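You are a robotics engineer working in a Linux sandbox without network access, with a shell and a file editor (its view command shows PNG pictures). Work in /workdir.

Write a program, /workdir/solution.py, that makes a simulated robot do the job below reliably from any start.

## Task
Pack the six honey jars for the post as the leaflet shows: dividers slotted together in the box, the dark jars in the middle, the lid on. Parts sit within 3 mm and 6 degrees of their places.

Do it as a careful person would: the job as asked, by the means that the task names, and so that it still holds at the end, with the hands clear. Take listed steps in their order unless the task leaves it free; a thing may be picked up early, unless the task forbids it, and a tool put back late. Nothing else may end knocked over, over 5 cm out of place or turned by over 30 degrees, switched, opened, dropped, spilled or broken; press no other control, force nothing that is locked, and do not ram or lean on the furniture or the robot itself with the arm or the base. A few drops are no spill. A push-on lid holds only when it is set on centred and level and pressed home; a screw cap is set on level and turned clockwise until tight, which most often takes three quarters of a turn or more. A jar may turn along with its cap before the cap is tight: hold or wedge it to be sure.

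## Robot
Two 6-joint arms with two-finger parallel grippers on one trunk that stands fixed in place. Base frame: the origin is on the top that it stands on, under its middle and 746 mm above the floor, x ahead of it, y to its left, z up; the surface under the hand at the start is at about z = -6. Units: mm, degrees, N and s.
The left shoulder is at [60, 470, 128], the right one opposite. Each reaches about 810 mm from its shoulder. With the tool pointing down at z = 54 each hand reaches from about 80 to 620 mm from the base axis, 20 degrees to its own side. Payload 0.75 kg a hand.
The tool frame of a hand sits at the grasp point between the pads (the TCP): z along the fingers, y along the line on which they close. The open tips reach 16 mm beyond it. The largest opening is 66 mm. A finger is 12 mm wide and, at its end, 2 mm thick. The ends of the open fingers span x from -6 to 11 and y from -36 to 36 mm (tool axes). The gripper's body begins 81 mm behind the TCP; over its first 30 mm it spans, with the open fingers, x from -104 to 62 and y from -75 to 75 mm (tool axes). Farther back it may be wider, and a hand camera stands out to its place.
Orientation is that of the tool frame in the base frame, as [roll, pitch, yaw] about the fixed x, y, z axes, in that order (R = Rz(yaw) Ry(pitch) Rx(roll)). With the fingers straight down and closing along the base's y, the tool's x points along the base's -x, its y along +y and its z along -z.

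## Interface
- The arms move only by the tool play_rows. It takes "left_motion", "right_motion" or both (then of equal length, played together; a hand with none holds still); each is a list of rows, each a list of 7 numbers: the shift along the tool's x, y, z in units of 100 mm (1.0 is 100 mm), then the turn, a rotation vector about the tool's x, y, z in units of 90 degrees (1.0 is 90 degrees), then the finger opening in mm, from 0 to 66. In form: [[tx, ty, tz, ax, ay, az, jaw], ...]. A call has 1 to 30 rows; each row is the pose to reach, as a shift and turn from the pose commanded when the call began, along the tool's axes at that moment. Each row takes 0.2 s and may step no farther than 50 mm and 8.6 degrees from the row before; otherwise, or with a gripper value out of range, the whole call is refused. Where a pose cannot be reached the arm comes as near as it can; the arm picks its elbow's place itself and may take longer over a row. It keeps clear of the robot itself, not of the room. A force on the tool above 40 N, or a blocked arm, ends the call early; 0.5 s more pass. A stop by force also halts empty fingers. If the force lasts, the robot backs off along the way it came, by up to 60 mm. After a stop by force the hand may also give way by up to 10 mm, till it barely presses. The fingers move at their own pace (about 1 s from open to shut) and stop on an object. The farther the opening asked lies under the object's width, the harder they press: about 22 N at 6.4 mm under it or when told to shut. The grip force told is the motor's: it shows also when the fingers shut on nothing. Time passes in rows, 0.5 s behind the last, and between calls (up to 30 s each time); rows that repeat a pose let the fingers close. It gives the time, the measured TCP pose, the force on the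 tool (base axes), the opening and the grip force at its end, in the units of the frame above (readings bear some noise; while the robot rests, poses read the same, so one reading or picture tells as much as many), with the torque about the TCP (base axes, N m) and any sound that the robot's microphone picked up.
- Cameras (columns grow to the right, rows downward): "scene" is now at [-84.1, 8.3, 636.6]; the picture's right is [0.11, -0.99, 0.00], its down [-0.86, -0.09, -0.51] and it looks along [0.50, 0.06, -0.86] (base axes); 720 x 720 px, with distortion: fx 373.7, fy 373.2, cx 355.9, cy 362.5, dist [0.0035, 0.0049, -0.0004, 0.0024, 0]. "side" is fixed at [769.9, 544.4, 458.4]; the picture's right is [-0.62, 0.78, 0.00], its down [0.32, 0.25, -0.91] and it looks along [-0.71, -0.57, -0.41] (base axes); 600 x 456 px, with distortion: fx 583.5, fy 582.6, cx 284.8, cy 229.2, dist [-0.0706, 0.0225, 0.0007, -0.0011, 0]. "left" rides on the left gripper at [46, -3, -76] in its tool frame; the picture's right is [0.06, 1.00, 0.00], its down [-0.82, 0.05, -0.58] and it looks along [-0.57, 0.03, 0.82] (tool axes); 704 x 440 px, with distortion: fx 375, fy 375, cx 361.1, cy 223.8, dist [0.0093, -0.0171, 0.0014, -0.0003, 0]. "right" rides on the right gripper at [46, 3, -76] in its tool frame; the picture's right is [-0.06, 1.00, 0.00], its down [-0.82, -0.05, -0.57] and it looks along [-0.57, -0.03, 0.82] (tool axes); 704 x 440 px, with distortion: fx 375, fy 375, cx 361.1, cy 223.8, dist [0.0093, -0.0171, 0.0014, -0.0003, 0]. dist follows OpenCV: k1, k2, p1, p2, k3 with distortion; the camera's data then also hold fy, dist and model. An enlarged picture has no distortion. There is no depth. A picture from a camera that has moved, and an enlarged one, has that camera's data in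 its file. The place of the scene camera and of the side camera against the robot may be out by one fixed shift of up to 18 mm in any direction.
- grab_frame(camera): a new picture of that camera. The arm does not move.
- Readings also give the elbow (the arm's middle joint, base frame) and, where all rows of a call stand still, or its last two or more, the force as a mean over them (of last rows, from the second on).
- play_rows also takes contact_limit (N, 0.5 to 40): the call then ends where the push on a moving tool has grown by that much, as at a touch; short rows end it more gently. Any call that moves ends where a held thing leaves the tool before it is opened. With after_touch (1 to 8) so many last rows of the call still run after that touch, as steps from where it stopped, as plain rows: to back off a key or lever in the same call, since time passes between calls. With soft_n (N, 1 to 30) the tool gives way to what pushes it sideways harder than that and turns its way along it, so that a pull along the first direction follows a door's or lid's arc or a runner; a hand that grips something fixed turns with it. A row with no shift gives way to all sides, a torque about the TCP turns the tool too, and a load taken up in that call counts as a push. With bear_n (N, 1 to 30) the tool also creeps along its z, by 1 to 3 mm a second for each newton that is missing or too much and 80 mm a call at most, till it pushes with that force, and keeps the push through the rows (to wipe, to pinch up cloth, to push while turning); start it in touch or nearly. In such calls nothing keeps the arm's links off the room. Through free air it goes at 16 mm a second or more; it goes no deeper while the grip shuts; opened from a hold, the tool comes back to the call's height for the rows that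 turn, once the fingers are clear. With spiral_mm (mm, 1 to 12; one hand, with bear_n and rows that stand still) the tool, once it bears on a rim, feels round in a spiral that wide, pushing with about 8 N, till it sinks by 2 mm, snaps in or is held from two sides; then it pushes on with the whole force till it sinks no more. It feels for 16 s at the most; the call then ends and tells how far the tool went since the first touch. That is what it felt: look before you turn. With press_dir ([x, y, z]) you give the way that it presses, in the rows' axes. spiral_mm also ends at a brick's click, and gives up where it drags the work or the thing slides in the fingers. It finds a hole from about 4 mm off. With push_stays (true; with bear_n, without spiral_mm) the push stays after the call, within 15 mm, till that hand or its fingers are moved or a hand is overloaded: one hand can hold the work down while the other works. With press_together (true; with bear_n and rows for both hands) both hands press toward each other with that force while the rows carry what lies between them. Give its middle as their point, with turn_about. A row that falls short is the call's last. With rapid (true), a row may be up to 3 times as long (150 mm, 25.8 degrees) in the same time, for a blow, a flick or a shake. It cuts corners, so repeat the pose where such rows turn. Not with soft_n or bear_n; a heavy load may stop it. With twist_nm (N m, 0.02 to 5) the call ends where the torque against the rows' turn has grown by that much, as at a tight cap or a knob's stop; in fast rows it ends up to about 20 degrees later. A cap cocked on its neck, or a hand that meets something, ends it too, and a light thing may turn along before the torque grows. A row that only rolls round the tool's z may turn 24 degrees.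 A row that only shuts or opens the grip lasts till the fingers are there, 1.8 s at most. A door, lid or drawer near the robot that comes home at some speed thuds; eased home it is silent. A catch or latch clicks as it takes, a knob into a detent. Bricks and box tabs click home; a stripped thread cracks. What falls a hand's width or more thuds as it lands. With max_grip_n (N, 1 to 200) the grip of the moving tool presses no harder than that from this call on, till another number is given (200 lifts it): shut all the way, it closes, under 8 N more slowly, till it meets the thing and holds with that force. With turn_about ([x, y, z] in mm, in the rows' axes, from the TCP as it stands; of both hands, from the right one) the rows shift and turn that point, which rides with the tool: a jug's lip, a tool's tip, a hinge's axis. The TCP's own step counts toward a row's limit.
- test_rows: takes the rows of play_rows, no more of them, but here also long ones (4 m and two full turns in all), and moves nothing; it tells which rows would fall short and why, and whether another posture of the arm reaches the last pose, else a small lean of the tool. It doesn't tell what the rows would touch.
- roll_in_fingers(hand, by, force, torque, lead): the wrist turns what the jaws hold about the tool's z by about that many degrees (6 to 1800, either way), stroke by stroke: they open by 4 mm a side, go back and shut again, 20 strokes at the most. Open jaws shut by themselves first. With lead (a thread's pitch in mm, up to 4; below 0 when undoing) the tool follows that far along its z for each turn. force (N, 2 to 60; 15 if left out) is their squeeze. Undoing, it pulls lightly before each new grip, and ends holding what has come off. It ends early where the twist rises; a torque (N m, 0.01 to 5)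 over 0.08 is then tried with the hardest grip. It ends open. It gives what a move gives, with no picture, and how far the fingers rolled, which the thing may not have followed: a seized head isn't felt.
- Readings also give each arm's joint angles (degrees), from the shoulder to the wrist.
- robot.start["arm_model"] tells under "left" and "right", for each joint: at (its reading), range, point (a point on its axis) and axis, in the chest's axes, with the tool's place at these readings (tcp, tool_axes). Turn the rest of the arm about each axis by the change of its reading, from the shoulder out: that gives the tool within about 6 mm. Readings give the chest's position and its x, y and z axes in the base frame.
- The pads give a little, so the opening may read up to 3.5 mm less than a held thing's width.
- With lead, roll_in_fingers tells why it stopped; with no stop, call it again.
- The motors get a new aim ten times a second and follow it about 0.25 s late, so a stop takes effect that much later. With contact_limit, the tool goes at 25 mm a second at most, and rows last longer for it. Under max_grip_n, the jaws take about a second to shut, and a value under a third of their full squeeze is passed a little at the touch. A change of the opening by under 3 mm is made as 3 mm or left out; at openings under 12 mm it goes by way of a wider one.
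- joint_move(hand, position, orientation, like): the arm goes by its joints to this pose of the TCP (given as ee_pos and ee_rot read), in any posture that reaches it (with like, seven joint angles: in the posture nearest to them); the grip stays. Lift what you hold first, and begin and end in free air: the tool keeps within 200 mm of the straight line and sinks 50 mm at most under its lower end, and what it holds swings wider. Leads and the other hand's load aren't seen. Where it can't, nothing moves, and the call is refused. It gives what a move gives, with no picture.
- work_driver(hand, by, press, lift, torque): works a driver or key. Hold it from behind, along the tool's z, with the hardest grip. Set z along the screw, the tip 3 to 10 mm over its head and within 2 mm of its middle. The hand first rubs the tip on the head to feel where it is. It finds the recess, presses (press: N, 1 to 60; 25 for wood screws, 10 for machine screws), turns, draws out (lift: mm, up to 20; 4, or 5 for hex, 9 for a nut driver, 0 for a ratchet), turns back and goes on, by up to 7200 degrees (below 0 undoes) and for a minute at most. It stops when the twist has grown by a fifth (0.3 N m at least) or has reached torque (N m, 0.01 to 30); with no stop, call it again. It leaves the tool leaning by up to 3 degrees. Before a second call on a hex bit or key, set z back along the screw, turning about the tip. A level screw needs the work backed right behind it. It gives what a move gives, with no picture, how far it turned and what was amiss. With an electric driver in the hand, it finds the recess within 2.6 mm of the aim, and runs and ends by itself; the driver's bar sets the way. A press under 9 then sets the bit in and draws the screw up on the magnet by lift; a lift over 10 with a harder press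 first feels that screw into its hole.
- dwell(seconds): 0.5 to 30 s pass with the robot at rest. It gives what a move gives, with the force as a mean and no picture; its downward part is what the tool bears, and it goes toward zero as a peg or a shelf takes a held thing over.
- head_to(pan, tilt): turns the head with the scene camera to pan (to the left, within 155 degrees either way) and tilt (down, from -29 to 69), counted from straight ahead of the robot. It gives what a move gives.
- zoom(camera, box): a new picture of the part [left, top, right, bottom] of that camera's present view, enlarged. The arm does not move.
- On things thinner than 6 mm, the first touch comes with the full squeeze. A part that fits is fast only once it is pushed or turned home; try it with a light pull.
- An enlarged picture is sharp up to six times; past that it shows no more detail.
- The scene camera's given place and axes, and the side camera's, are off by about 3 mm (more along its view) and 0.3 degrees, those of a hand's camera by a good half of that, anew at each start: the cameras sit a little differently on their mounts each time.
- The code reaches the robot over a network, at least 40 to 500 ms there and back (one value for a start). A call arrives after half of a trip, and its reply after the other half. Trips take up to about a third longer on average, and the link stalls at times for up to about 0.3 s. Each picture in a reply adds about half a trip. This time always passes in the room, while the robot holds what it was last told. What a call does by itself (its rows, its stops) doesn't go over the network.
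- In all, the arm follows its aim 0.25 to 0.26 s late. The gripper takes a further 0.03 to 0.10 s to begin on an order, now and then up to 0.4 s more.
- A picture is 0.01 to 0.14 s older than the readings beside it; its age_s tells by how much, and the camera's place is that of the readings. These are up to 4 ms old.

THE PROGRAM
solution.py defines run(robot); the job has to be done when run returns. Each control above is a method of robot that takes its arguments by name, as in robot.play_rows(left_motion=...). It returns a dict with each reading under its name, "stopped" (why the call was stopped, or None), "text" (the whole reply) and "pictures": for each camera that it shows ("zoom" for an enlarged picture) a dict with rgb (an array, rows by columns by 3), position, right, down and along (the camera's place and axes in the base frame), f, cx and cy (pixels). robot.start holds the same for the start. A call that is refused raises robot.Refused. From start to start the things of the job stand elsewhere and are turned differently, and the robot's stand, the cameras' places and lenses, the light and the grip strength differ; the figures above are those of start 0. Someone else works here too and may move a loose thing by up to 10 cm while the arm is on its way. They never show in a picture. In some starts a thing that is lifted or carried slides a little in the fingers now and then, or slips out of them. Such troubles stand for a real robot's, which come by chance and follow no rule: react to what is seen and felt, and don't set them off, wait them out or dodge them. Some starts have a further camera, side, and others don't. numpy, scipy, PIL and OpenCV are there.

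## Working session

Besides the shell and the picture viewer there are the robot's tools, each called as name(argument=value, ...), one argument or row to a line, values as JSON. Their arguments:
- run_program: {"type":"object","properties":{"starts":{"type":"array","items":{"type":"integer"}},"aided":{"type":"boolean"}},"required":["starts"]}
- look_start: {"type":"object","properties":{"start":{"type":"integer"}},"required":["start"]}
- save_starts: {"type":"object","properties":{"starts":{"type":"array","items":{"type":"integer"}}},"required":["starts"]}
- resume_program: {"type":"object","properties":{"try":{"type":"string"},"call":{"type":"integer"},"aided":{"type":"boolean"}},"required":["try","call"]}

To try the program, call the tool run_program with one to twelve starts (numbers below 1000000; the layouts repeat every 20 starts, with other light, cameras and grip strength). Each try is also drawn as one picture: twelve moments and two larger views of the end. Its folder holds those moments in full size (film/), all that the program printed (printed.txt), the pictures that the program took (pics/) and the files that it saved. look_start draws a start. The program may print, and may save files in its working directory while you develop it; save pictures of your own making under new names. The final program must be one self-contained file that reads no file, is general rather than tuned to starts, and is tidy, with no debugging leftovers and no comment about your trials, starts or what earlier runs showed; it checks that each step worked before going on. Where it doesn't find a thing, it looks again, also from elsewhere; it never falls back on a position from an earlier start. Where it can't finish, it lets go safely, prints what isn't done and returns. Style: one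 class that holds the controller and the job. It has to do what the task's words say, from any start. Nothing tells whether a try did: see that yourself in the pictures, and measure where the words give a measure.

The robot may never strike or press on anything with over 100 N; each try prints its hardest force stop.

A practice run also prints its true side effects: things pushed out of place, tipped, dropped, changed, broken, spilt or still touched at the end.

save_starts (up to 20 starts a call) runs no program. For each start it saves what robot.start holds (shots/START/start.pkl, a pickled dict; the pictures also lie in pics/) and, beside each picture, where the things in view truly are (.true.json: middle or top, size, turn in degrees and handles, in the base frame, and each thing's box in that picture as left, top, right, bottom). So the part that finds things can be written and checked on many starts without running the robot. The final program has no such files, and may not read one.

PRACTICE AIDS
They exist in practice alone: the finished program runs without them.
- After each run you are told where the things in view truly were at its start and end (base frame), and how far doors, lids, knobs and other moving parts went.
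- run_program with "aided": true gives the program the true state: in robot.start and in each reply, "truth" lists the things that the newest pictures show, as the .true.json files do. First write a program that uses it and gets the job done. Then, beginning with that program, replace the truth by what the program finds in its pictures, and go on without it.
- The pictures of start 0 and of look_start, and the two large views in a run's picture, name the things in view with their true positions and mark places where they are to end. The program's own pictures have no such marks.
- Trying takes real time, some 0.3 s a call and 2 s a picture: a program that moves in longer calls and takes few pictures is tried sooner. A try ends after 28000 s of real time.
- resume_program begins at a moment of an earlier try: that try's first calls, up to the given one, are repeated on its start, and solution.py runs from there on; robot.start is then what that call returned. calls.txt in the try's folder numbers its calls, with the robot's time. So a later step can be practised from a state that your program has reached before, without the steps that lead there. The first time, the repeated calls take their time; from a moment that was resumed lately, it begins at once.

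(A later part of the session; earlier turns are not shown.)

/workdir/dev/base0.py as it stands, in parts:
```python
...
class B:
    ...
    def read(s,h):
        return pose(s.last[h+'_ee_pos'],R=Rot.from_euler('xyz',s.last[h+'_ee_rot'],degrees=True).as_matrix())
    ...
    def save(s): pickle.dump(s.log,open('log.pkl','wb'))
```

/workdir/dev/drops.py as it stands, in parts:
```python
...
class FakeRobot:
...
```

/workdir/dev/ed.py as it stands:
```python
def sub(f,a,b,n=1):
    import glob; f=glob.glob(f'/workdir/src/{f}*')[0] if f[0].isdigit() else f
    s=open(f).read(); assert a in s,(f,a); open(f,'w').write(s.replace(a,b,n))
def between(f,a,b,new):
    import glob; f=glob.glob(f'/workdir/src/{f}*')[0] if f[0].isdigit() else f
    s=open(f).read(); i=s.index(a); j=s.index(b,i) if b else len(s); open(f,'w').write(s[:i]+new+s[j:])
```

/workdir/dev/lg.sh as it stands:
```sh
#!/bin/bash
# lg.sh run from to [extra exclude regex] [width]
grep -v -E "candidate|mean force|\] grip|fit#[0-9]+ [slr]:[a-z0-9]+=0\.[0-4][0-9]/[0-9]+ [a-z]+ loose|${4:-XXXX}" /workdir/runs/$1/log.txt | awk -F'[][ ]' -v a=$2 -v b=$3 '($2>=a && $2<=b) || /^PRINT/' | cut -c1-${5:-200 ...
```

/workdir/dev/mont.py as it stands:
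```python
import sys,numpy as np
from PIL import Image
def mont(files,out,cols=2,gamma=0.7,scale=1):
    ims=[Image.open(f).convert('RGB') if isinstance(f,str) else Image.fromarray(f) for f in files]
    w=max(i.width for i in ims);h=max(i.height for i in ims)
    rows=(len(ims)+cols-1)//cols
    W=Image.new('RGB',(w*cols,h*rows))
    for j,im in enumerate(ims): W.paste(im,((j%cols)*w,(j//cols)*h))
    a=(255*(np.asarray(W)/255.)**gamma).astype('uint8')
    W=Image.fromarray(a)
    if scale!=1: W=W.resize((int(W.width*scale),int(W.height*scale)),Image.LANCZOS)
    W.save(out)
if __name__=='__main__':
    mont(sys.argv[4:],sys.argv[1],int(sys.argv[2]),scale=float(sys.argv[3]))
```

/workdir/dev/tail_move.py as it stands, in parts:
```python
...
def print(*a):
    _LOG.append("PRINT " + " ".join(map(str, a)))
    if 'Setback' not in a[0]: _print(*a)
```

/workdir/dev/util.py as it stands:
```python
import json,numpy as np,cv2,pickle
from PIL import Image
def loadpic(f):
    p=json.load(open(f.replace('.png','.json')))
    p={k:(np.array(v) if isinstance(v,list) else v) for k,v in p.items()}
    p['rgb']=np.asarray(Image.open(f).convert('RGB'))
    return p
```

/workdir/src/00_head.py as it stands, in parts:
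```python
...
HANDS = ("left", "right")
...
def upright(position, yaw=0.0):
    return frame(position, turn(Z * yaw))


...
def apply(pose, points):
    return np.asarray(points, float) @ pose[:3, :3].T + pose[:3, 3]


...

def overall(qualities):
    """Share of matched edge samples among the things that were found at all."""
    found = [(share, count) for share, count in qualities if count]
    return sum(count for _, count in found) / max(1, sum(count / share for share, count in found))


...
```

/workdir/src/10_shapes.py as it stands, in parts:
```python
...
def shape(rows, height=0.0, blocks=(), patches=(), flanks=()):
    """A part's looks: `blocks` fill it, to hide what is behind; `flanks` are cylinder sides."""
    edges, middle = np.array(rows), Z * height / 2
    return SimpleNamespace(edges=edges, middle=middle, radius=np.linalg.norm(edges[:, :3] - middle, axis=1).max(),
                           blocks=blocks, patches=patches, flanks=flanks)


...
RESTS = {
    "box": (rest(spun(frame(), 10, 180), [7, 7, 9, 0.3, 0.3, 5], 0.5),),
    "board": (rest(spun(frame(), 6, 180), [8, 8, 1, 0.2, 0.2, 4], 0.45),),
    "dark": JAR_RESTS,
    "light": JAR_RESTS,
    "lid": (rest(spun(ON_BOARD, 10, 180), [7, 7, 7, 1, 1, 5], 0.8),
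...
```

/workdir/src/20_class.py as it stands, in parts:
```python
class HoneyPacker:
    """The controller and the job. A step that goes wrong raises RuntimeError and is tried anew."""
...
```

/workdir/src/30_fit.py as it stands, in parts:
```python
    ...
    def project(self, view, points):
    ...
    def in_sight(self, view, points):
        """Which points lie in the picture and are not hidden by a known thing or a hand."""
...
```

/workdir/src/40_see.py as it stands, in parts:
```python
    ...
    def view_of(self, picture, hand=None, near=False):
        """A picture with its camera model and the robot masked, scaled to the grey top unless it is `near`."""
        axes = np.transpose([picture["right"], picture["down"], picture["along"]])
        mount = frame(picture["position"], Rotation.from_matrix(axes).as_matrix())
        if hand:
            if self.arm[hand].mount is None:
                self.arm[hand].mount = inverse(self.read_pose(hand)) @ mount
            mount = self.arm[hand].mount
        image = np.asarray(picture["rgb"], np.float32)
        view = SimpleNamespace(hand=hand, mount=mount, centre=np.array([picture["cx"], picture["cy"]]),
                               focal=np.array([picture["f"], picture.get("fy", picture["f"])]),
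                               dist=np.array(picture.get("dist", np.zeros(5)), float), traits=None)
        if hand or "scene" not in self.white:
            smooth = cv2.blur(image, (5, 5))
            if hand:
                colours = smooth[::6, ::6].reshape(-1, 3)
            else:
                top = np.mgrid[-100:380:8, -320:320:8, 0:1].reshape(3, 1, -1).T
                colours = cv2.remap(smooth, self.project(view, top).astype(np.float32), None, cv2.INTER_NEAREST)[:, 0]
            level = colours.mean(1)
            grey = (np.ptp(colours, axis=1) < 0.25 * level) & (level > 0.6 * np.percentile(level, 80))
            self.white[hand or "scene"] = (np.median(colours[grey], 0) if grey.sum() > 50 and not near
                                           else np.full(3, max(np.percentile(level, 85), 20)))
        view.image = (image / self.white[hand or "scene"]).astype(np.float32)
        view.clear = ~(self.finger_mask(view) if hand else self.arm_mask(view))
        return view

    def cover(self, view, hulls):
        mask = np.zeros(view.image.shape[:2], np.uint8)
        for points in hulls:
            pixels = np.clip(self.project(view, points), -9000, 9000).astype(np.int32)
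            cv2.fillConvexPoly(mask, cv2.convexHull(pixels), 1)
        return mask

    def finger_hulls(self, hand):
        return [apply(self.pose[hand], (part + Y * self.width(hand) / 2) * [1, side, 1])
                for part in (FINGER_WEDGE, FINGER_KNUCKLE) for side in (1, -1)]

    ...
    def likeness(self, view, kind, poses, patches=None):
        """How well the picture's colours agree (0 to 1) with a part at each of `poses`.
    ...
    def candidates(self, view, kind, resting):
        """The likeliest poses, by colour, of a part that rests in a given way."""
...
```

View /workdir/pics/m1.png

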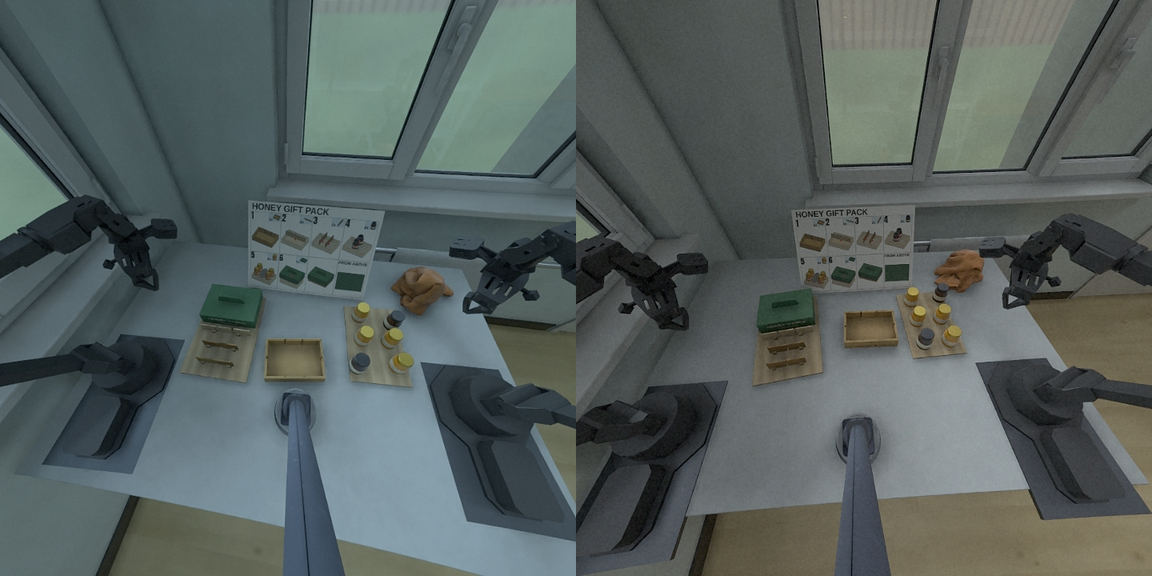

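```bash
cd /workdir && cat dev/drops.py; ls shots | tr '\n' ' '; python3 - <<'EOF'
import pickle,glob
for d in sorted(glob.glob('/workdir/runs/017*')):
    F=pickle.load(open(d+'/fits.pkl','rb')); print(d[-3:],F[0]['views'][0][0]['white'])
EOF
```

```text
exec(open('/workdir/dev/dbg.py').read().split("if __name__")[0])
class FakeRobot:
    def __init__(s,start,d): s.start,s.d,s.nz=start,d,0
    def zoom(s,camera,box):
        # resample the stored pictures (zoom tiles where they cover, else the overview)
        s.nz+=1;o=s.d['pics'][0];k=720/(box[2]-box[0])
        p=dict(o);p['f']=p['fy']=o['f']*k;p['cx']=(o['cx']-box[0])*k;p['cy']=(o['cy']-box[1])*k;p['dist']=np.zeros(5)
        v,u=np.mgrid[0:720,0:720];R=np.array([o['right'],o['down'],o['along']])
        pts=np.array(o['position'])+np.dstack([(u-p['cx'])/p['f'],(v-p['cy'])/p['f'],np.ones_like(u)])@R*500
        out=None
        for q,view in zip(s.d['pics'],s.views):
            uv=s.P.project(view,pts).astype(np.float32);im=cv2.remap(q['rgb'],uv,None,cv2.INTER_LINEAR)
            if out is None: out=im
            else: m=np.all((uv>1)&(uv<718),2);out[m]=im[m]
        p['rgb']=out;return dict(pictures=dict(zoom=p))
def snapshots(starts=(1,3,4,9,12,17),run='013'):
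    for s in starts:
        start=pickle.load(open(f'/workdir/shots/{s}/start.pkl','rb'))
        for k,d in enumerate(pickle.load(open(f'/workdir/runs/{run}_start{s}/drops.pkl','rb'))):
            for p in d['pics']: p['rgb']=cv2.imdecode(p['rgb'],1)
            R=FakeRobot(start,d);P=HoneyPacker(R);R.P=P;P.take_reading(d['reading']);P.white=dict(d['white'])
            for h in HANDS:P.pose[h]=d['pose'][h]
            R.views=[P.view_of(p) for p in d['pics']];P.overview=R.views[0]
            P.remember('box',d['pose']['box'])
            if k==0:
                b=[t for t in d['truth'] if 'gift box' in t['name']][0]
                P.fit([(R.views[2],['box'])],{'box':[3,3,.1,.02,.02,2]});shift=P.pose['box'][:3,3]+Z*20-b['centre']
            T=[(t['name'].split()[0].replace('green','lid'),np.array(t['centre'])+shift,t.get('yaw'),t.get('tilt')) for t in d['truth'] if t['name'].split()[0] in('long','short','dark','light','green')]
            yield s,k,d['place'],P,T
MID={'long':18,'short':18,'dark':33,'light':33,'lid':38.5}
def replay(run,after=0):
    """Packer at the first survey of a run that begins after call `after`."""
    import json
    d='/workdir/runs/'+run;s=int(run.split('start')[1])
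    calls=[(int(l.split()[0]),l.split()[-1]) for l in open(d+'/calls.txt') if l.split()[0].isdigit()]
    pics=[]
    for n,c in calls:
        if n<=after: continue
        if not pics and not (c=='grab_frame' and 'scene' in picfile(d,n)): continue
        if pics and c!='zoom': break
        f=picfile(d,n);p=json.load(open(f[:-4]+'.json'));p['rgb']=np.asarray(Image.open(f).convert('RGB'));pics.append(p);last=n
        if len(pics)==1: first=n
    F=[f for f in pickle.load(open(d+'/fits.pkl','rb')) if first<=f['views'][0][0]['n']<=last][-1]
    start=pickle.load(open(f'/workdir/shots/{s%20}/start.pkl','rb'))
    R=FakeRobot(start,dict(pics=pics));P=HoneyPacker(R);R.P=P
    for h in HANDS: P.pose[h]=F['after'][h];P.arm[h].joints=P.joints_for(h,P.pose[h])
    R.views=[P.view_of(p) for p in pics];P.overview=R.views[0]
    for n,h in F['holder'].items():
        if n=='box' or h=='box': P.pose[n],P.holder[n],P.shape[n]=F['after'][n],h,SHAPES[kind_of(n)]
    P.level=P.pose['box'][2,3]
    return P
0 1 10 11 12 13 14 15 16 17 18 19 2 3 4 5 6 7 8 9 100 [81.44 88.   90.34]
101 [ 99.3  101.2   98.64]
102 [ 93.8  105.24 109.2 ]
103 [95.899994 98.2      97.48    ]
104 [88.84 89.84 88.48]
105 [91.7  94.4  94.42]
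106 [101.64 106.48 104.88]
107 [ 91.94  99.18 101.64]
108 [110.12 116.52 119.08]
109 [70.92 76.84 65.92]
110 [102.4  107.04 106.2 ]
111 [106.380005 109.94     110.94    ]
```

save_starts(
  starts=[200,201,202,203,204,205,206,207,208,209,210,211,212,213,214,215,216,217,218,219],
)

```text
shots/200: start.pkl, pics/000_scene.true.json, pics/000_right.true.json, pics/000_left.true.json, pics/000_side.true.json
shots/201: start.pkl, pics/000_scene.true.json, pics/000_right.true.json, pics/000_left.true.json, pics/000_side.true.json
shots/202: start.pkl, pics/000_scene.true.json, pics/000_right.true.json, pics/000_left.true.json, pics/000_side.true.json
shots/203: start.pkl, pics/000_scene.true.json, pics/000_right.true.json, pics/000_left.true.json, pics/000_side.true.json
shots/204: start.pkl, pics/000_scene.true.json, pics/000_right.true.json, pics/000_left.true.json, pics/000_side.true.json
shots/205: start.pkl, pics/000_scene.true.json, pics/000_right.true.json, pics/000_left.true.json, pics/000_side.true.json
shots/206: start.pkl, pics/000_scene.true.json, pics/000_right.true.json, pics/000_left.true.json, pics/000_side.true.json
shots/207: start.pkl, pics/000_scene.true.json, pics/000_right.true.json, pics/000_left.true.json, pics/000_side.true.json
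shots/208: start.pkl, pics/000_scene.true.json, pics/000_right.true.json, pics/000_left.true.json, pics/000_side.true.json
shots/209: start.pkl, pics/000_scene.true.json, pics/000_right.true.json, pics/000_left.true.json, pics/000_side.true.json
shots/210: start.pkl, pics/000_scene.true.json, pics/000_right.true.json, pics/000_left.true.json, pics/000_side.true.json
shots/211: start.pkl, pics/000_scene.true.json, pics/000_right.true.json, pics/000_left.true.json, pics/000_side.true.json
shots/212: start.pkl, pics/000_scene.true.json, pics/000_right.true.json, pics/000_left.true.json, pics/000_side.true.json
shots/213: start.pkl, pics/000_scene.true.json, pics/000_right.true.json, pics/000_left.true.json, pics/000_side.true.json
shots/214: start.pkl, pics/000_scene.true.json, pics/000_right.true.json, pics/000_left.true.json, pics/000_side.true.json
shots/215: start.pkl, pics/000_scene.true.json, pics/000_right.true.json, pics/000_left.true.json, pics/000_side.true.json
shots/216: start.pkl, pics/000_scene.true.json, pics/000_right.true.json, pics/000_left.true.json, pics/000_side.true.json
shots/217: start.pkl, pics/000_scene.true.json, pics/000_right.true.json, pics/000_left.true.json, pics/000_side.true.json
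shots/218: start.pkl, pics/000_scene.true.json, pics/000_right.true.json, pics/000_left.true.json, pics/000_side.true.json
shots/219: start.pkl, pics/000_scene.true.json, pics/000_right.true.json, pics/000_left.true.json, pics/000_side.true.json
```

save_starts(
  starts=[220,221,222,223,224,225,226,227,228,229,230,231,232,233,234,235,236,237,238,239],
)

```text
shots/220: start.pkl, pics/000_scene.true.json, pics/000_right.true.json, pics/000_left.true.json, pics/000_side.true.json
shots/221: start.pkl, pics/000_scene.true.json, pics/000_right.true.json, pics/000_left.true.json, pics/000_side.true.json
shots/222: start.pkl, pics/000_scene.true.json, pics/000_right.true.json, pics/000_left.true.json, pics/000_side.true.json
shots/223: start.pkl, pics/000_scene.true.json, pics/000_right.true.json, pics/000_left.true.json, pics/000_side.true.json
shots/224: start.pkl, pics/000_scene.true.json, pics/000_right.true.json, pics/000_left.true.json, pics/000_side.true.json
shots/225: start.pkl, pics/000_scene.true.json, pics/000_right.true.json, pics/000_left.true.json, pics/000_side.true.json
shots/226: start.pkl, pics/000_scene.true.json, pics/000_right.true.json, pics/000_left.true.json, pics/000_side.true.json
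shots/227: start.pkl, pics/000_scene.true.json, pics/000_right.true.json, pics/000_left.true.json, pics/000_side.true.json
shots/228: start.pkl, pics/000_scene.true.json, pics/000_right.true.json, pics/000_left.true.json, pics/000_side.true.json
shots/229: start.pkl, pics/000_scene.true.json, pics/000_right.true.json, pics/000_left.true.json, pics/000_side.true.json
shots/230: start.pkl, pics/000_scene.true.json, pics/000_right.true.json, pics/000_left.true.json, pics/000_side.true.json
shots/231: start.pkl, pics/000_scene.true.json, pics/000_right.true.json, pics/000_left.true.json, pics/000_side.true.json
shots/232: start.pkl, pics/000_scene.true.json, pics/000_right.true.json, pics/000_left.true.json, pics/000_side.true.json
shots/233: start.pkl, pics/000_scene.true.json, pics/000_right.true.json, pics/000_left.true.json, pics/000_side.true.json
shots/234: start.pkl, pics/000_scene.true.json, pics/000_right.true.json, pics/000_left.true.json, pics/000_side.true.json
shots/235: start.pkl, pics/000_scene.true.json, pics/000_right.true.json, pics/000_left.true.json, pics/000_side.true.json
shots/236: start.pkl, pics/000_scene.true.json, pics/000_right.true.json, pics/000_left.true.json, pics/000_side.true.json
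shots/237: start.pkl, pics/000_scene.true.json, pics/000_right.true.json, pics/000_left.true.json, pics/000_side.true.json
shots/238: start.pkl, pics/000_scene.true.json, pics/000_right.true.json, pics/000_left.true.json, pics/000_side.true.json
shots/239: start.pkl, pics/000_scene.true.json, pics/000_right.true.json, pics/000_left.true.json, pics/000_side.true.json
```

save_starts(
  starts=[240,241,242,243,244,245,246,247,248,249,250,251,252,253,254,255,256,257,258,259],
)

```text
shots/240: start.pkl, pics/000_scene.true.json, pics/000_right.true.json, pics/000_left.true.json, pics/000_side.true.json
shots/241: start.pkl, pics/000_scene.true.json, pics/000_right.true.json, pics/000_left.true.json, pics/000_side.true.json
shots/242: start.pkl, pics/000_scene.true.json, pics/000_right.true.json, pics/000_left.true.json, pics/000_side.true.json
shots/243: start.pkl, pics/000_scene.true.json, pics/000_right.true.json, pics/000_left.true.json, pics/000_side.true.json
shots/244: start.pkl, pics/000_scene.true.json, pics/000_right.true.json, pics/000_left.true.json, pics/000_side.true.json
shots/245: start.pkl, pics/000_scene.true.json, pics/000_right.true.json, pics/000_left.true.json, pics/000_side.true.json
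shots/246: start.pkl, pics/000_scene.true.json, pics/000_right.true.json, pics/000_left.true.json, pics/000_side.true.json
shots/247: start.pkl, pics/000_scene.true.json, pics/000_right.true.json, pics/000_left.true.json, pics/000_side.true.json
shots/248: start.pkl, pics/000_scene.true.json, pics/000_right.true.json, pics/000_left.true.json, pics/000_side.true.json
shots/249: start.pkl, pics/000_scene.true.json, pics/000_right.true.json, pics/000_left.true.json, pics/000_side.true.json
shots/250: start.pkl, pics/000_scene.true.json, pics/000_right.true.json, pics/000_left.true.json, pics/000_side.true.json
shots/251: start.pkl, pics/000_scene.true.json, pics/000_right.true.json, pics/000_left.true.json, pics/000_side.true.json
shots/252: start.pkl, pics/000_scene.true.json, pics/000_right.true.json, pics/000_left.true.json, pics/000_side.true.json
shots/253: start.pkl, pics/000_scene.true.json, pics/000_right.true.json, pics/000_left.true.json, pics/000_side.true.json
shots/254: start.pkl, pics/000_scene.true.json, pics/000_right.true.json, pics/000_left.true.json, pics/000_side.true.json
shots/255: start.pkl, pics/000_scene.true.json, pics/000_right.true.json, pics/000_left.true.json, pics/000_side.true.json
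shots/256: start.pkl, pics/000_scene.true.json, pics/000_right.true.json, pics/000_left.true.json, pics/000_side.true.json
shots/257: start.pkl, pics/000_scene.true.json, pics/000_right.true.json, pics/000_left.true.json, pics/000_side.true.json
shots/258: start.pkl, pics/000_scene.true.json, pics/000_right.true.json, pics/000_left.true.json, pics/000_side.true.json
shots/259: start.pkl, pics/000_scene.true.json, pics/000_right.true.json, pics/000_left.true.json, pics/000_side.true.json
```

save_starts(
  starts=[260,261,262,263,264,265,266,267,268,269,270,271,272,273,274,275,276,277,278,279],
)

```text
shots/260: start.pkl, pics/000_scene.true.json, pics/000_right.true.json, pics/000_left.true.json, pics/000_side.true.json
shots/261: start.pkl, pics/000_scene.true.json, pics/000_right.true.json, pics/000_left.true.json, pics/000_side.true.json
shots/262: start.pkl, pics/000_scene.true.json, pics/000_right.true.json, pics/000_left.true.json, pics/000_side.true.json
shots/263: start.pkl, pics/000_scene.true.json, pics/000_right.true.json, pics/000_left.true.json, pics/000_side.true.json
shots/264: start.pkl, pics/000_scene.true.json, pics/000_right.true.json, pics/000_left.true.json, pics/000_side.true.json
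shots/265: start.pkl, pics/000_scene.true.json, pics/000_right.true.json, pics/000_left.true.json, pics/000_side.true.json
shots/266: start.pkl, pics/000_scene.true.json, pics/000_right.true.json, pics/000_left.true.json, pics/000_side.true.json
shots/267: start.pkl, pics/000_scene.true.json, pics/000_right.true.json, pics/000_left.true.json, pics/000_side.true.json
shots/268: start.pkl, pics/000_scene.true.json, pics/000_right.true.json, pics/000_left.true.json, pics/000_side.true.json
shots/269: start.pkl, pics/000_scene.true.json, pics/000_right.true.json, pics/000_left.true.json, pics/000_side.true.json
shots/270: start.pkl, pics/000_scene.true.json, pics/000_right.true.json, pics/000_left.true.json, pics/000_side.true.json
shots/271: start.pkl, pics/000_scene.true.json, pics/000_right.true.json, pics/000_left.true.json, pics/000_side.true.json
shots/272: start.pkl, pics/000_scene.true.json, pics/000_right.true.json, pics/000_left.true.json, pics/000_side.true.json
shots/273: start.pkl, pics/000_scene.true.json, pics/000_right.true.json, pics/000_left.true.json, pics/000_side.true.json
shots/274: start.pkl, pics/000_scene.true.json, pics/000_right.true.json, pics/000_left.true.json, pics/000_side.true.json
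shots/275: start.pkl, pics/000_scene.true.json, pics/000_right.true.json, pics/000_left.true.json, pics/000_side.true.json
shots/276: start.pkl, pics/000_scene.true.json, pics/000_right.true.json, pics/000_left.true.json, pics/000_side.true.json
shots/277: start.pkl, pics/000_scene.true.json, pics/000_right.true.json, pics/000_left.true.json, pics/000_side.true.json
shots/278: start.pkl, pics/000_scene.true.json, pics/000_right.true.json, pics/000_left.true.json, pics/000_side.true.json
shots/279: start.pkl, pics/000_scene.true.json, pics/000_right.true.json, pics/000_left.true.json, pics/000_side.true.json
```

save_starts(
  starts=[280,281,282,283,284,285,286,287,288,289,290,291,292,293,294,295,296,297,298,109],
)

```text
shots/280: start.pkl, pics/000_scene.true.json, pics/000_right.true.json, pics/000_left.true.json, pics/000_side.true.json
shots/281: start.pkl, pics/000_scene.true.json, pics/000_right.true.json, pics/000_left.true.json, pics/000_side.true.json
shots/282: start.pkl, pics/000_scene.true.json, pics/000_right.true.json, pics/000_left.true.json, pics/000_side.true.json
shots/283: start.pkl, pics/000_scene.true.json, pics/000_right.true.json, pics/000_left.true.json, pics/000_side.true.json
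shots/284: start.pkl, pics/000_scene.true.json, pics/000_right.true.json, pics/000_left.true.json, pics/000_side.true.json
shots/285: start.pkl, pics/000_scene.true.json, pics/000_right.true.json, pics/000_left.true.json, pics/000_side.true.json
shots/286: start.pkl, pics/000_scene.true.json, pics/000_right.true.json, pics/000_left.true.json, pics/000_side.true.json
shots/287: start.pkl, pics/000_scene.true.json, pics/000_right.true.json, pics/000_left.true.json, pics/000_side.true.json
shots/288: start.pkl, pics/000_scene.true.json, pics/000_right.true.json, pics/000_left.true.json, pics/000_side.true.json
shots/289: start.pkl, pics/000_scene.true.json, pics/000_right.true.json, pics/000_left.true.json, pics/000_side.true.json
shots/290: start.pkl, pics/000_scene.true.json, pics/000_right.true.json, pics/000_left.true.json, pics/000_side.true.json
shots/291: start.pkl, pics/000_scene.true.json, pics/000_right.true.json, pics/000_left.true.json, pics/000_side.true.json
shots/292: start.pkl, pics/000_scene.true.json, pics/000_right.true.json, pics/000_left.true.json, pics/000_side.true.json
shots/293: start.pkl, pics/000_scene.true.json, pics/000_right.true.json, pics/000_left.true.json, pics/000_side.true.json
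shots/294: start.pkl, pics/000_scene.true.json, pics/000_right.true.json, pics/000_left.true.json, pics/000_side.true.json
shots/295: start.pkl, pics/000_scene.true.json, pics/000_right.true.json, pics/000_left.true.json, pics/000_side.true.json
shots/296: start.pkl, pics/000_scene.true.json, pics/000_right.true.json, pics/000_left.true.json, pics/000_side.true.json
shots/297: start.pkl, pics/000_scene.true.json, pics/000_right.true.json, pics/000_left.true.json, pics/000_side.true.json
shots/298: start.pkl, pics/000_scene.true.json, pics/000_right.true.json, pics/000_left.true.json, pics/000_side.true.json
shots/109: start.pkl, pics/000_scene.true.json, pics/000_right.true.json, pics/000_left.true.json, pics/000_side.true.json
```

```bash
cd /workdir && cat > /tmp/e2.py <<'EOF'
exec(open('/workdir/dev/ed.py').read())
between('40','''            level = colours.mean(1)
            grey = (np.ptp''','''        view.image = (image''','''            bright = max(np.percentile(colours.mean(1), 85), 20)
            self.white[hand or "scene"] = np.full(3, bright) if near else commonest(colours, 0.6 * bright)
''')
sub('40','''"""A picture with its camera model and the robot masked, scaled to the grey top unless it is `near`."""''',
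 '''"""A picture with its camera model and the robot masked. Unless it is taken from too `near` to show
        much of the top, its colours are counted against the top's."""''')
sub('00','''def overall(qualities):''','''def commonest(colours, least):
    """The colour whose hue is the most frequent among those that are brighter than `least`."""
    logs = np.log(colours + 1)
    hues = logs[:, ::2] - logs[:, 1:2]
    trials = hues[::len(hues) // 200]
    alike = (np.linalg.norm(hues - trials[:, None], axis=2) < 0.06) & (colours.mean(1) >= least)
    return np.median(colours[alike[alike.sum(1).argmax()]], 0)


def overall(qualities):''')
EOF
python3 /tmp/e2.py; cat > dev/t30.py <<'EOF'
exec(open('/workdir/dev/drops.py').read())
import json,os
W=[];info=[]
for s in sorted(map(int,os.listdir('/workdir/shots'))):
    start=pickle.load(open(f'/workdir/shots/{s}/start.pkl','rb'))
    p=start['pictures']['scene']
    R=FakeRobot(start,dict(pics=[p]));P=HoneyPacker(R);R.P=P
    v=P.view_of(p);w=P.white['scene']
    ref=np.median(cv2.remap(cv2.blur(p['rgb'].astype(np.float32),(5,5)),P.project(v,np.array([[[x,y,-5]] for x in(-40,-20,0) for y in(-150,-110,110,150)])).astype(np.float32),None,cv2.INTER_NEAREST)[:,0],0)
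    row=[s,w.mean(),np.log(w[0]/w[2]),np.log(w[1]/w[0]),np.log(w[0]/w[2])-np.log(ref[0]/ref[2]),w.mean()/ref.mean()]
    for cam in('scene','left','right'):
        g=start['pictures'][cam]['rgb'].astype(np.float32);d=g-cv2.blur(g,(3,3))
        row.append(1.48*np.median(np.abs(d))/np.percentile(g,80)*100)
    for h in HANDS:
        v=P.view_of(start['pictures'][h],h,near=True);m=cv2.erode(P.cover(v,P.finger_hulls(h)),np.ones((25,25)))>0
        sm=cv2.blur(v.image,(5,5));row+= [P.white[h][0],((sm.max(2)<.4)&(np.ptp(sm,axis=2)<.06))[m].mean()]
    W.append(row)
W=np.array(W)
print('start level R/B G/R dRB rel noise*3 (lvl black)*2')
print(np.percentile(W,[0,2,10,50,90,98,100],axis=0))
print([(int(W[W[:,i].argmin(),0]),int(W[W[:,i].argmax(),0])) for i in range(1,W.shape[1])])
np.save('/tmp/W.npy',W)
EOF
python3 dev/t30.py
```

```text
start level R/B G/R dRB rel noise*3 (lvl black)*2
[[  0.    71.86  -0.34  -0.01  -0.01   0.86   0.7    0.61   0.51  87.15   0.7   79.     0.78]
 [  2.38  80.43  -0.15   0.    -0.01   0.87   0.7    0.61   0.62  91.47   0.82  81.61   0.82]
 [ 11.9   88.    -0.11   0.02  -0.     0.89   0.83   0.67   0.69  96.95   0.84  90.43   0.83]
 [238.5   98.26  -0.06   0.05   0.     0.94   1.36   1.     1.08 104.47   0.86 100.88   0.84]
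 [286.1  111.53  -0.02   0.08   0.01   0.99   2.1    1.79   1.85 114.1    0.89 112.84   0.87]
 [295.62 121.98   0.01   0.12   0.02   1.     2.44   2.1    2.28 124.43   0.9  115.92   0.88]
 [298.   129.45   0.06   0.24   0.02   1.02   2.63   2.22   2.35 135.83   0.91 131.75   0.89]]
[(203, 248), (109, 293), (293, 109), (231, 275), (255, 279), (19, 203), (266, 1), (11, 253), (298, 2), (276, 236), (257, 11), (254, 269)]
```

```bash
cd /workdir && cat > dev/t31.py <<'EOF'
exec(open('/workdir/dev/drops.py').read())
import json,os
from multiprocessing import Pool
KIND={'honey gift box':'box','green box lid':'lid','light honey jar':'light','dark honey jar':'dark','divider board':'board'}
def one(s):
    start=pickle.load(open(f'/workdir/shots/{s}/start.pkl','rb'))
    p=start['pictures']['scene']
    R=FakeRobot(start,dict(pics=[p]));P=HoneyPacker(R);R.P=P
    v=P.view_of(p);T=json.load(open(f'/workdir/shots/{s}/pics/000_scene.true.json'))['things'];out=[]
    C={}
    for k in set(KIND.values()):
        c=P.candidates(v,k,RESTS[k][0]);C[k]=[(x[:2,3],P.likeness(v,k,x)[0]) for x in c]
    for t in T:
        k=KIND.get(t['name'])
        if not k or t['tilt']>10: continue
        pts=apply(upright(t['centre'],t['yaw']),np.random.default_rng(0).uniform(-.6,.6,(200,3))*t['size'])
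        if P.in_sight(v,pts).mean()<(0.97 if k!='board' else .9): continue
        hit=[(sc,i) for i,(xy,sc) in enumerate(C[k]) if np.linalg.norm(xy-t['centre'][:2])<32]
        out.append((k,s,*(hit[0] if hit else (0,9))))
    return out
if __name__=='__main__':
    cv2.setNumThreads(1)
    R=sum(Pool(2).map(one,sorted(map(int,os.listdir('/workdir/shots')))),[])
    for k in set(KIND.values()):
        r=sorted([x for x in R if x[0]==k],key=lambda x:x[2])
        if r: print(k,len(r),np.percentile([x[2] for x in r],[2,10,50]),[(x[1],round(float(x[2]),2),x[3]) for x in r[:6]],'maxrank',max(x[3] for x in r))
EOF
time OMP_NUM_THREADS=1 python3 dev/t31.py
```

```text
box 120 [0.6  0.63 0.71] [(291, 0.56, 0), (235, 0.58, 0), (19, 0.6, 0), (218, 0.6, 0), (287, 0.61, 0), (289, 0.61, 0)] maxrank 0
light 477 [0.39 0.45 0.58] [(8, 0.25, 3), (263, 0.35, 3), (6, 0.37, 3), (240, 0.38, 3), (235, 0.38, 3), (16, 0.38, 3)] maxrank 3
dark 232 [0.31 0.39 0.64] [(8, 0.0, 9), (208, 0.0, 9), (248, 0.0, 9), (288, 0.0, 9), (109, 0.29, 1), (261, 0.32, 1)] maxrank 9
lid 109 [0.75 0.76 0.81] [(210, 0.73, 0), (274, 0.74, 0), (284, 0.75, 0), (208, 0.75, 0), (213, 0.75, 0), (267, 0.75, 0)] maxrank 0
board 119 [0.47 0.51 0.58] [(226, 0.44, 0), (203, 0.46, 0), (293, 0.47, 0), (296, 0.48, 0), (246, 0.48, 0), (244, 0.48, 0)] maxrank 0
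real	6m51.215s
user	13m19.383s
sys	0m0.862s
```

```bash
cd /workdir && python3 dev/dbg.py 017_start107 0.9 59
```

```text
(no output)
```

View /workdir/pics/m1.png

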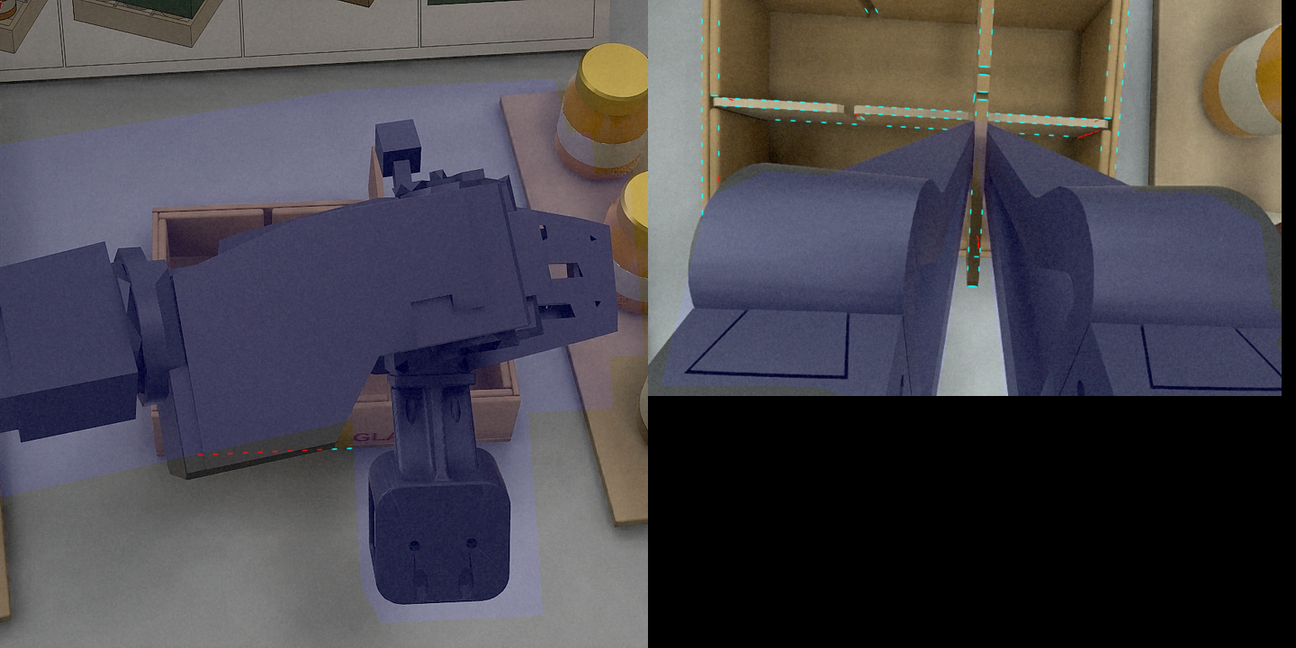

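```bash
cd /workdir && grep  "=====\|Setback\|plan\|!!" runs/017_start111/log.txt | cut -c1-170
```

```text
[11 8] ===== long divider
[11 8] plan long divider 17.54 17.29 0.25 left True 14.00 0.00 [ 1.5 0. 35. ] [ 42.43 -5.17 134.77 -0.08 50.66 -34.76] [ 64.22 25.77 91.28 -0.12 63.02 -23.82]
[13 21] plan long divider 17.57 17.33 0.24 left True 14.00 0.00 [ 1.5 0. 35. ] [ 44.37 -4.35 135.07 -1.42 49.81 -32.41] [ 65.37 26.94 90.71 -1.46 62.72 -22.28]
[46 58] ===== short divider 1
[46 58] plan short divider 1 7.98 1.05 1.43 left True 14.00 0.00 [19.5 0. 35. ] [ 55.44 -4.79 135.79 -0.87 49.96 -21.65] [63.86 32.73 80.28 -0.94 67.67 66.01]
[89 116] ===== short divider 2
[89 116] plan short divider 2 9.49 1.79 2.20 left True 14.00 10.00 [20.87 0. 34.62] [ 67.9 -0.69 131.78 -2.97 59.81 -7.92] [56.92 27.79 89.61 8.29 68.83 55.05]
[127 168] ===== dark jar 1
[127 168] plan dark jar 1 3.65 1.76 1.89 right True 58.40 10.00 [ 0.09 0. 68.14] [ 38.97 15.45 100.7 1.52 53.82 -6.85] [72.05 38.46 63.05 0.9 68.47 -5.58]
[129 175] plan dark jar 1 3.53 1.78 1.76 right True 58.40 10.00 [ 0.09 0. 68.14] [ 40.92 14.81 103.09 -2.96 50.81 9.14] [73.11 37.57 66.07 -0.17 64.98 -7.34]
[170 225] ===== dark jar 2
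[170 225] plan dark jar 2 6.48 1.75 4.72 right True 58.40 10.00 [ 0.09 0. 68.14] [ 66.68 1.97 120.09 -2.62 46.44 4.98] [69.63 42.79 56.59 -5.01 70.04 20.39]
[205 270] ===== light jar 1
[205 270] plan light jar 1 9.11 5.04 4.07 right True 58.40 20.00 [-1.33 0. 68.03] [ 56.52 3.83 120.35 -23.85 45.33 68.19] [74.48 41.42 60.97 0.07 56.33 -6.1 ]
[215] !! stopped in row 6 (right hand): the held thing left the tool; the commanded pose is now the measured one {'stopped in row 6 (right hand)': 'the held thing left th
PRINT Setback: the right hand was stopped: stopped in row 6 (right hand): the held thing left the tool; the commanded pose is now the measured one
[224 298] ===== light jar 1
[224 298] plan light jar 1 8.14 4.04 4.10 right True 58.40 20.00 [-1.33 0. 68.03] [ 64.38 10.67 111.28 -21.77 44.88 59.6 ] [74.48 41.45 60.88 0.08 56.41 -6.05]
[259 343] ===== light jar 2
[259 343] plan light jar 2 16.74 7.69 9.05 left True 58.40 30.00 [-2.7 0. 67.68] [61.57 44.7 56.77 -2. 49.57 2.26] [ 70.63 10.55 115.25 -39.02 44.62 83.95]
[323 423] ===== light jar 3
[323 423] plan light jar 3 0.22 0.11 0.11 right True 58.40 0.00 [ 1.5 0. 68. ] [ 55.84 -1.69 124.14 -1.25 55.87 -6.71] [71.25 34.48 70.93 -1.2 73.16 6.34]
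[359 469] ===== light jar 4
[359 469] plan light jar 4 0.45 0.04 0.41 right True 58.40 0.00 [ 1.5 0. 68. ] [ 47.46 9.73 109.54 -0.9 59.14 -0.25] [65.93 39.01 62.8 -1.18 76.67 16.04]
[368] !! stopped in row 6 (right hand): the held thing left the tool; the commanded pose is now the measured one {'stopped in row 6 (right hand)': 'the held thing left th
PRINT Setback: the right hand was stopped: stopped in row 6 (right hand): the held thing left the tool; the commanded pose is now the measured one
[375 493] ===== light jar 4
[375 493] plan light jar 4 75.90 16.36 9.54 right False 58.40 55.00 [ 7.41 0. 63.36] [ 10.51 12.08 124.82 41.31 57.68 -131.8 ] [ 85.39 30.63 98.1 8.01 104.45 5.91]
[396 534] ===== light jar 4
[396 534] plan light jar 4 0.45 0.05 0.40 right True 58.40 0.00 [ 1.5 0. 68. ] [ 92.27 -5.66 130.58 -1.23 53.78 -0.22] [65.96 39.01 62.82 -1.22 76.64 16.07]
[431 582] ===== lid on top
[431 582] plan lid on top 0.85 0.56 0.29 left True 24.00 0.00 [ 1.5 0. 73. ] [ 28.98 -0.18 121.21 -1.24 59.72 -51.25] [ 64.99 23.13 84.57 -1.33 73.16 -22.51]
PRINT Setback: the fingers do not get round the lid on top
[451 606] ===== lid on top
[451 606] plan lid on top 0.85 0.56 0.29 left True 24.00 0.00 [ 1.5 0. 73. ] [ 28.92 -0.02 121.11 -1.15 59.82 -51.41] [ 64.96 23.2 84.49 -1.26 73.24 -22.59]
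```

```bash
cd /workdir && dev/lg.sh 017_start111 268 322 "joints|loose" 250; echo; dev/lg.sh 017_start111 433 446 "XXX" 150
```

```text
PRINT Setback: the right hand was stopped: stopped in row 6 (right hand): the held thing left the tool; the commanded pose is now the measured one
[268 360] settle [-0.21 0.11 -2.38 -0.21 -1.16 -0.13]
[269 361] settle [ 0.66 -0.08 -1.72 -0.19 -1.1 -0.12]
[270 362] settle [ 2.24 0.71 0.6 -0.36 -1.15 -0.07]
[271 363] settle [ 0.73 -0.27 -1.86 -0.11 -0.48 0.07]
[277 373] fit#203 l:bo=0.95/19 l:daja2=0.76/22 l:lija2=0.98/62 s:bo=0.95/141 s:shdi2=0.86/48 s:shdi1=1.00/48 s:lodi=0.86/38 s:lija1=0.92/68 s:daja2=0.88/57 s:daja1=0.83/67 s:lija2=1.00/31 left[ 0.8 -1.2 -0.4 -0.2 -0.1 -0.1] light jar 2[ 1.1 -0.1 -6.1
[277 373] settle [ 0.25 4.1 14.38 -0.14 0.26 0.08]
[278 375] settle [ 0.28 -0.22 5.88 -0.15 0.51 0.13]
[279 376] settle [ 1.06 0.58 6.14 -0.04 0.27 0.37]
[280 377] settle [ 0.58 2.01 2.24 0.25 0.09 -0.15]
[281 378] settle [ 0.35 1.06 2.73 0.23 -0.13 -0.18]
[284 380] fit#204 l:bo=0.84/21 l:shdi2=1.00/1 l:shdi1=0.33/1 l:daja2=0.82/42 l:lija2=0.61/36 s:bo=0.95/131 s:shdi2=0.84/41 s:shdi1=1.00/48 s:lodi=0.86/38 s:lija1=0.92/68 s:daja2=0.86/50 s:daja1=0.83/67 s:lija2=0.20/6 left[-0. -0.2 -0. -0. -0.1 0.1] l
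[284 380] fit#205 l:bo=0.84/21 l:shdi2=1.00/1 l:shdi1=0.33/1 l:daja2=0.82/42 l:lija2=0.91/49 s:bo=0.95/131 s:shdi2=0.84/41 s:shdi1=1.00/48 s:lodi=0.86/38 s:lija1=0.93/69 s:daja2=0.84/49 s:daja1=0.83/67 s:lija2=0.91/30 left[-0.3 -0.2 0. -0. 0.1 0.1] l
[284 380] settle [-0.31 0.47 5.25 -0.38 -0.93 -0.24]
[285 383] settle [ 0.47 0.89 5.52 -0.41 -1.13 0.09]
[286 384] settle [-1.71 2.25 3.9 0.03 -0.33 -1.24]
[287 385] settle [-0.83 1.58 4.6 0.28 -0.36 -1.75]
[288 386] settle [ 0. 1.76 4.77 0.25 -0.55 -1.47]
[289 387] settle [-0.42 1.25 4.87 0.17 -0.56 -1.39]
[290 388] settle [ 0.46 1.07 5.15 0.08 -0.81 -1. ]
[291 390] settle [-0.18 0.43 5.15 -0.05 -0.79 -0.89]
[292 391] settle [-0.18 0.39 5.15 -0.08 -0.8 -0.81]
[293 392] settle [-0.32 0.34 5.15 -0.1 -0.76 -0.79]
[294 393] settle [-0.32 0.33 5.06 -0.11 -0.76 -0.79]
[295 394] settle [-0.33 0.18 5.05 -0.21 -0.75 -0.58]
[296 395] settle [-0.33 0.18 5.05 -0.21 -0.75 -0.58]
[297 396] settle [-0.33 0.18 5.05 -0.21 -0.75 -0.58]
[298 397] settle [-0.35 0.15 4.76 -0.22 -0.75 -0.62]
[299 398] settle [-0.35 0.15 4.76 -0.22 -0.75 -0.62]
[299 398] miss [ 0.39 -0.19 35.24 0.19 0.73 0.62] [1.7, -2.9, -6.2]
[302 400] fit#206 l:bo=0.63/17 l:shdi2=1.00/5 l:shdi1=0.71/5 l:lodi=1.00/6 l:daja2=0.87/48 l:daja1=0.75/3 l:lija2=0.96/52 s:bo=0.94/128 s:shdi2=0.84/38 s:shdi1=1.00/48 s:lodi=0.89/39 s:lija1=0.96/72 s:daja2=0.84/41 s:daja1=0.84/68 s:lija2=0.85/22 lef
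[302 400] miss [-1.31 1.02 25.36 1.24 1.38 0.35] [-2.7, 7.7, -1.4]
[305 403] fit#207 l:bo=0.81/21 l:shdi2=0.60/6 l:shdi1=0.60/3 l:lodi=0.80/8 l:lija1=0.91/10 l:daja2=0.79/38 l:daja1=0.86/12 l:lija2=0.88/43 s:bo=0.96/118 s:shdi2=0.94/30 s:shdi1=1.00/48 s:lodi=0.85/35 s:lija1=0.92/59 s:daja2=0.84/26 s:daja1=0.82/59 s:
[305 403] settle [ 1.86 0.55 -0.13 -0.69 -1.02 0.24]
[306 405] settle [ 0.8 1.7 3.18 -0.66 -0.9 0.19]
[307 406] settle [-0.87 1.33 3.02 -0.24 -0.57 -1.11]
[308 407] settle [-0.32 1.6 3.21 -0.13 -0.7 -1.2 ]
[309 408] settle [ 0.76 -0.03 2.92 -0.45 -0.98 -1.71]
[310 410] settle [ 0.31 1.47 2.05 -0.01 -0.71 -2.42]
[311 411] settle [ 0.87 0.84 2.22 -0.44 -0.97 -1.6 ]
[311 411] miss [-0.56 -1.3 1.78 0.24 0.84 1.6 ] [-1.3, -0.1, -4.9]
[314 412] fit#208 l:bo=0.74/17 l:shdi2=0.75/9 l:shdi1=0.80/4 l:lodi=1.00/8 l:lija1=1.00/12 l:daja2=0.83/40 l:daja1=0.92/12 l:lija2=0.88/42 s:bo=0.98/119 s:shdi2=0.91/30 s:shdi1=0.98/47 s:lodi=0.83/34 s:lija1=0.93/54 s:daja2=0.83/24 s:daja1=0.86/62 s:
[314 412] miss [ 0.02 -1.64 0.53 0.36 0.93 1.55] [-5.3, 12.3, 10.1]
[322 423] fit#211 s:bo=0.92/147 box[-0.2 -0.1 0. -0. -0. -0. ]
[322 423] in box light jar 2 light [-1.17 -1.23 -0.89 -0.11 -0.42 -0. ] 0.67
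[322 423] fit#214 s:lija2=0.76/54 light jar 2[-1.6 -0.6 -0. 0. -0. -0. ]
[322 423] in box light jar 1 light [-1.67 -1.65 -0.65 -0.62 -0.55 0. ] 1.10
[322 423] fit#216 s:lija1=0.80/60 light jar 1[-2.1 -0.7 -0. -0. -0.1 -0. ]
[322 423] in box dark jar 2 dark [-0.62 -1.13 0.87 -0.86 -0.53 0. ] 1.28
[322 423] fit#219 s:daja2=0.87/69 dark jar 2[-1. -0.8 0. 0. -0.1 -0. ]
[322 423] in box dark jar 1 dark [-0.52 0.1 -0.66 -0.84 -0.41 -0. ] 1.21
[322 423] fit#222 s:daja1=0.79/64 dark jar 1[-0.9 1.1 -0.1 -0. -0. -0. ]
PRINT Setback: the right hand was stopped: stopped in row 6 (right hand): the held thing left the tool; the commanded pose is now the measured one
PRINT Setback: the fingers do not get round the lid on top
PRINT The jars are packed and the lid is on.

PRINT Setback: the right hand was stopped: stopped in row 6 (right hand): the held thing left the tool; the commanded pose is now the measured one
PRINT Setback: the right hand was stopped: stopped in row 6 (right hand): the held thing left the tool; the commanded pose is now the measured one
[433 586] fit#338 l:bo=0.84/57 l:shdi2=0.50/2 l:shdi1=0.75/3 l:lilo0=1.00/29 l:lija4=0.78/7 l:lija2=0.84/16 l:daja2=0.67/12 left[ 0.2 -0.6 -0.6 -0.4 -
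[434 589] joints [-1. 1. 1. 1. -1. -1.] [-0.03 -1.01 0.36 0.09 0.26 -0.61] [-0.16 -0.5 0.42 -0.07 -0.02 -0.2 ] 117.98
[434 589] settle [ 1.41 -2. -4. -0.29 -0.33 0.54]
[435 590] joints [ 0. -1. 1. 0. 0. -1.] [ 0.05 -1.07 0.21 0.04 0.16 -0.2 ] [-0.16 -0.5 0.49 -0.04 0.04 -0.29] 118.31
[435 590] settle [ 0.28 -1.17 -5.31 -0.38 -0.43 0.26]
[436 591] joints [ 0. -1. 0. 1. 1. -1.] [-0.05 -0.95 -0.02 0.2 0.23 -0.36] [-0.16 -0.5 0.5 -0.04 0.04 -0.32] 118.32
[436 591] settle [-0.16 -0.33 -5.33 -0.56 -0.61 0.23]
[437 592] joints [ 0. -1. 0. 1. 1. -1.] [-0.04 -0.97 0.01 0.16 0.2 -0.35] [-0.15 -0.5 0.47 0.01 0.1 -0.4 ] 118.32
[437 592] settle [-0.05 -0.3 -5.33 -0.54 -0.63 0.25]
[438 593] joints [ 0. -1. 0. 1. 1. -1.] [ 0. -0.97 0. 0.1 0.21 -0.29] [-0.14 -0.5 0.45 0.05 0.14 -0.46] 118.32
[438 593] settle [-0.05 -0.3 -5.33 -0.54 -0.63 0.25]
[439 593] fit#339 l:bo=1.00/17 l:lilo0=1.00/26 left[-0. -0.2 -0.1 -0.1 -0. -0.1] lid loose 0[-0.1 -0.1 0. 0. -0. 0. ]
[440 596] joints [-1. 1. 1. 1. -1. -1.] [ 0.01 -1.12 0.8 -0.09 -0.35 -0.29] [-0.13 -0.5 0.43 0.08 0.19 -0.5 ] 120.26
[440 596] settle [ 1.79 -1.96 -2.68 -0.6 -0.37 0.34]
[441 597] joints [ 0. -1. 1. 0. 0. -1.] [ 0. -0.97 0.55 0.06 -0.11 -0.24] [-0.12 -0.5 0.5 0.05 0.09 -0.5 ] 120.27
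[441 597] settle [ 1.35 -1.72 -2.79 -0.67 -0.49 0.22]
[442 598] joints [ 0. -1. 1. 0. 0. -1.] [ 0.03 -0.93 0.5 -0.06 0. -0.19] [-0.12 -0.5 0.5 0.05 0.09 -0.5 ] 120.27
[442 598] settle [ 1.35 -1.73 -2.79 -0.7 -0.45 0.26]
[443 599] joints [ 0. -1. 1. 0. 0. -1.] [ 0. -0.94 0.5 0. 0. -0.25] [-0.11 -0.5 0.5 0.04 0.08 -0.5 ] 120.27
[443 599] settle [ 1.35 -1.73 -2.79 -0.7 -0.45 0.26]
[444 600] joints [ 0. -1. 1. 0. 0. -1.] [ 0. -0.94 0.5 0. 0. -0.25] [-0.11 -0.5 0.5 0.04 0.08 -0.5 ] 120.27
[444 600] settle [ 1.35 -1.73 -2.79 -0.7 -0.45 0.26]
[445 601] joints [ 0. -1. 1. 0. 0. -1.] [ 0. -0.94 0.5 0. 0. -0.25] [-0.1 -0.5 0.5 0.04 0.07 -0.5 ] 120.27
[445 601] settle [ 1.35 -1.73 -2.79 -0.7 -0.45 0.26]
[446 602] joints [ 0. -1. 1. 0. 0. -1.] [ 0. -0.94 0.5 0. 0. -0.25] [-0.1 -0.5 0.5 0.04 0.07 -0.5 ] 120.27
[446 602] settle [ 1.35 -1.73 -2.79 -0.7 -0.45 0.26]
PRINT Setback: the fingers do not get round the lid on top
PRINT The jars are packed and the lid is on.
```

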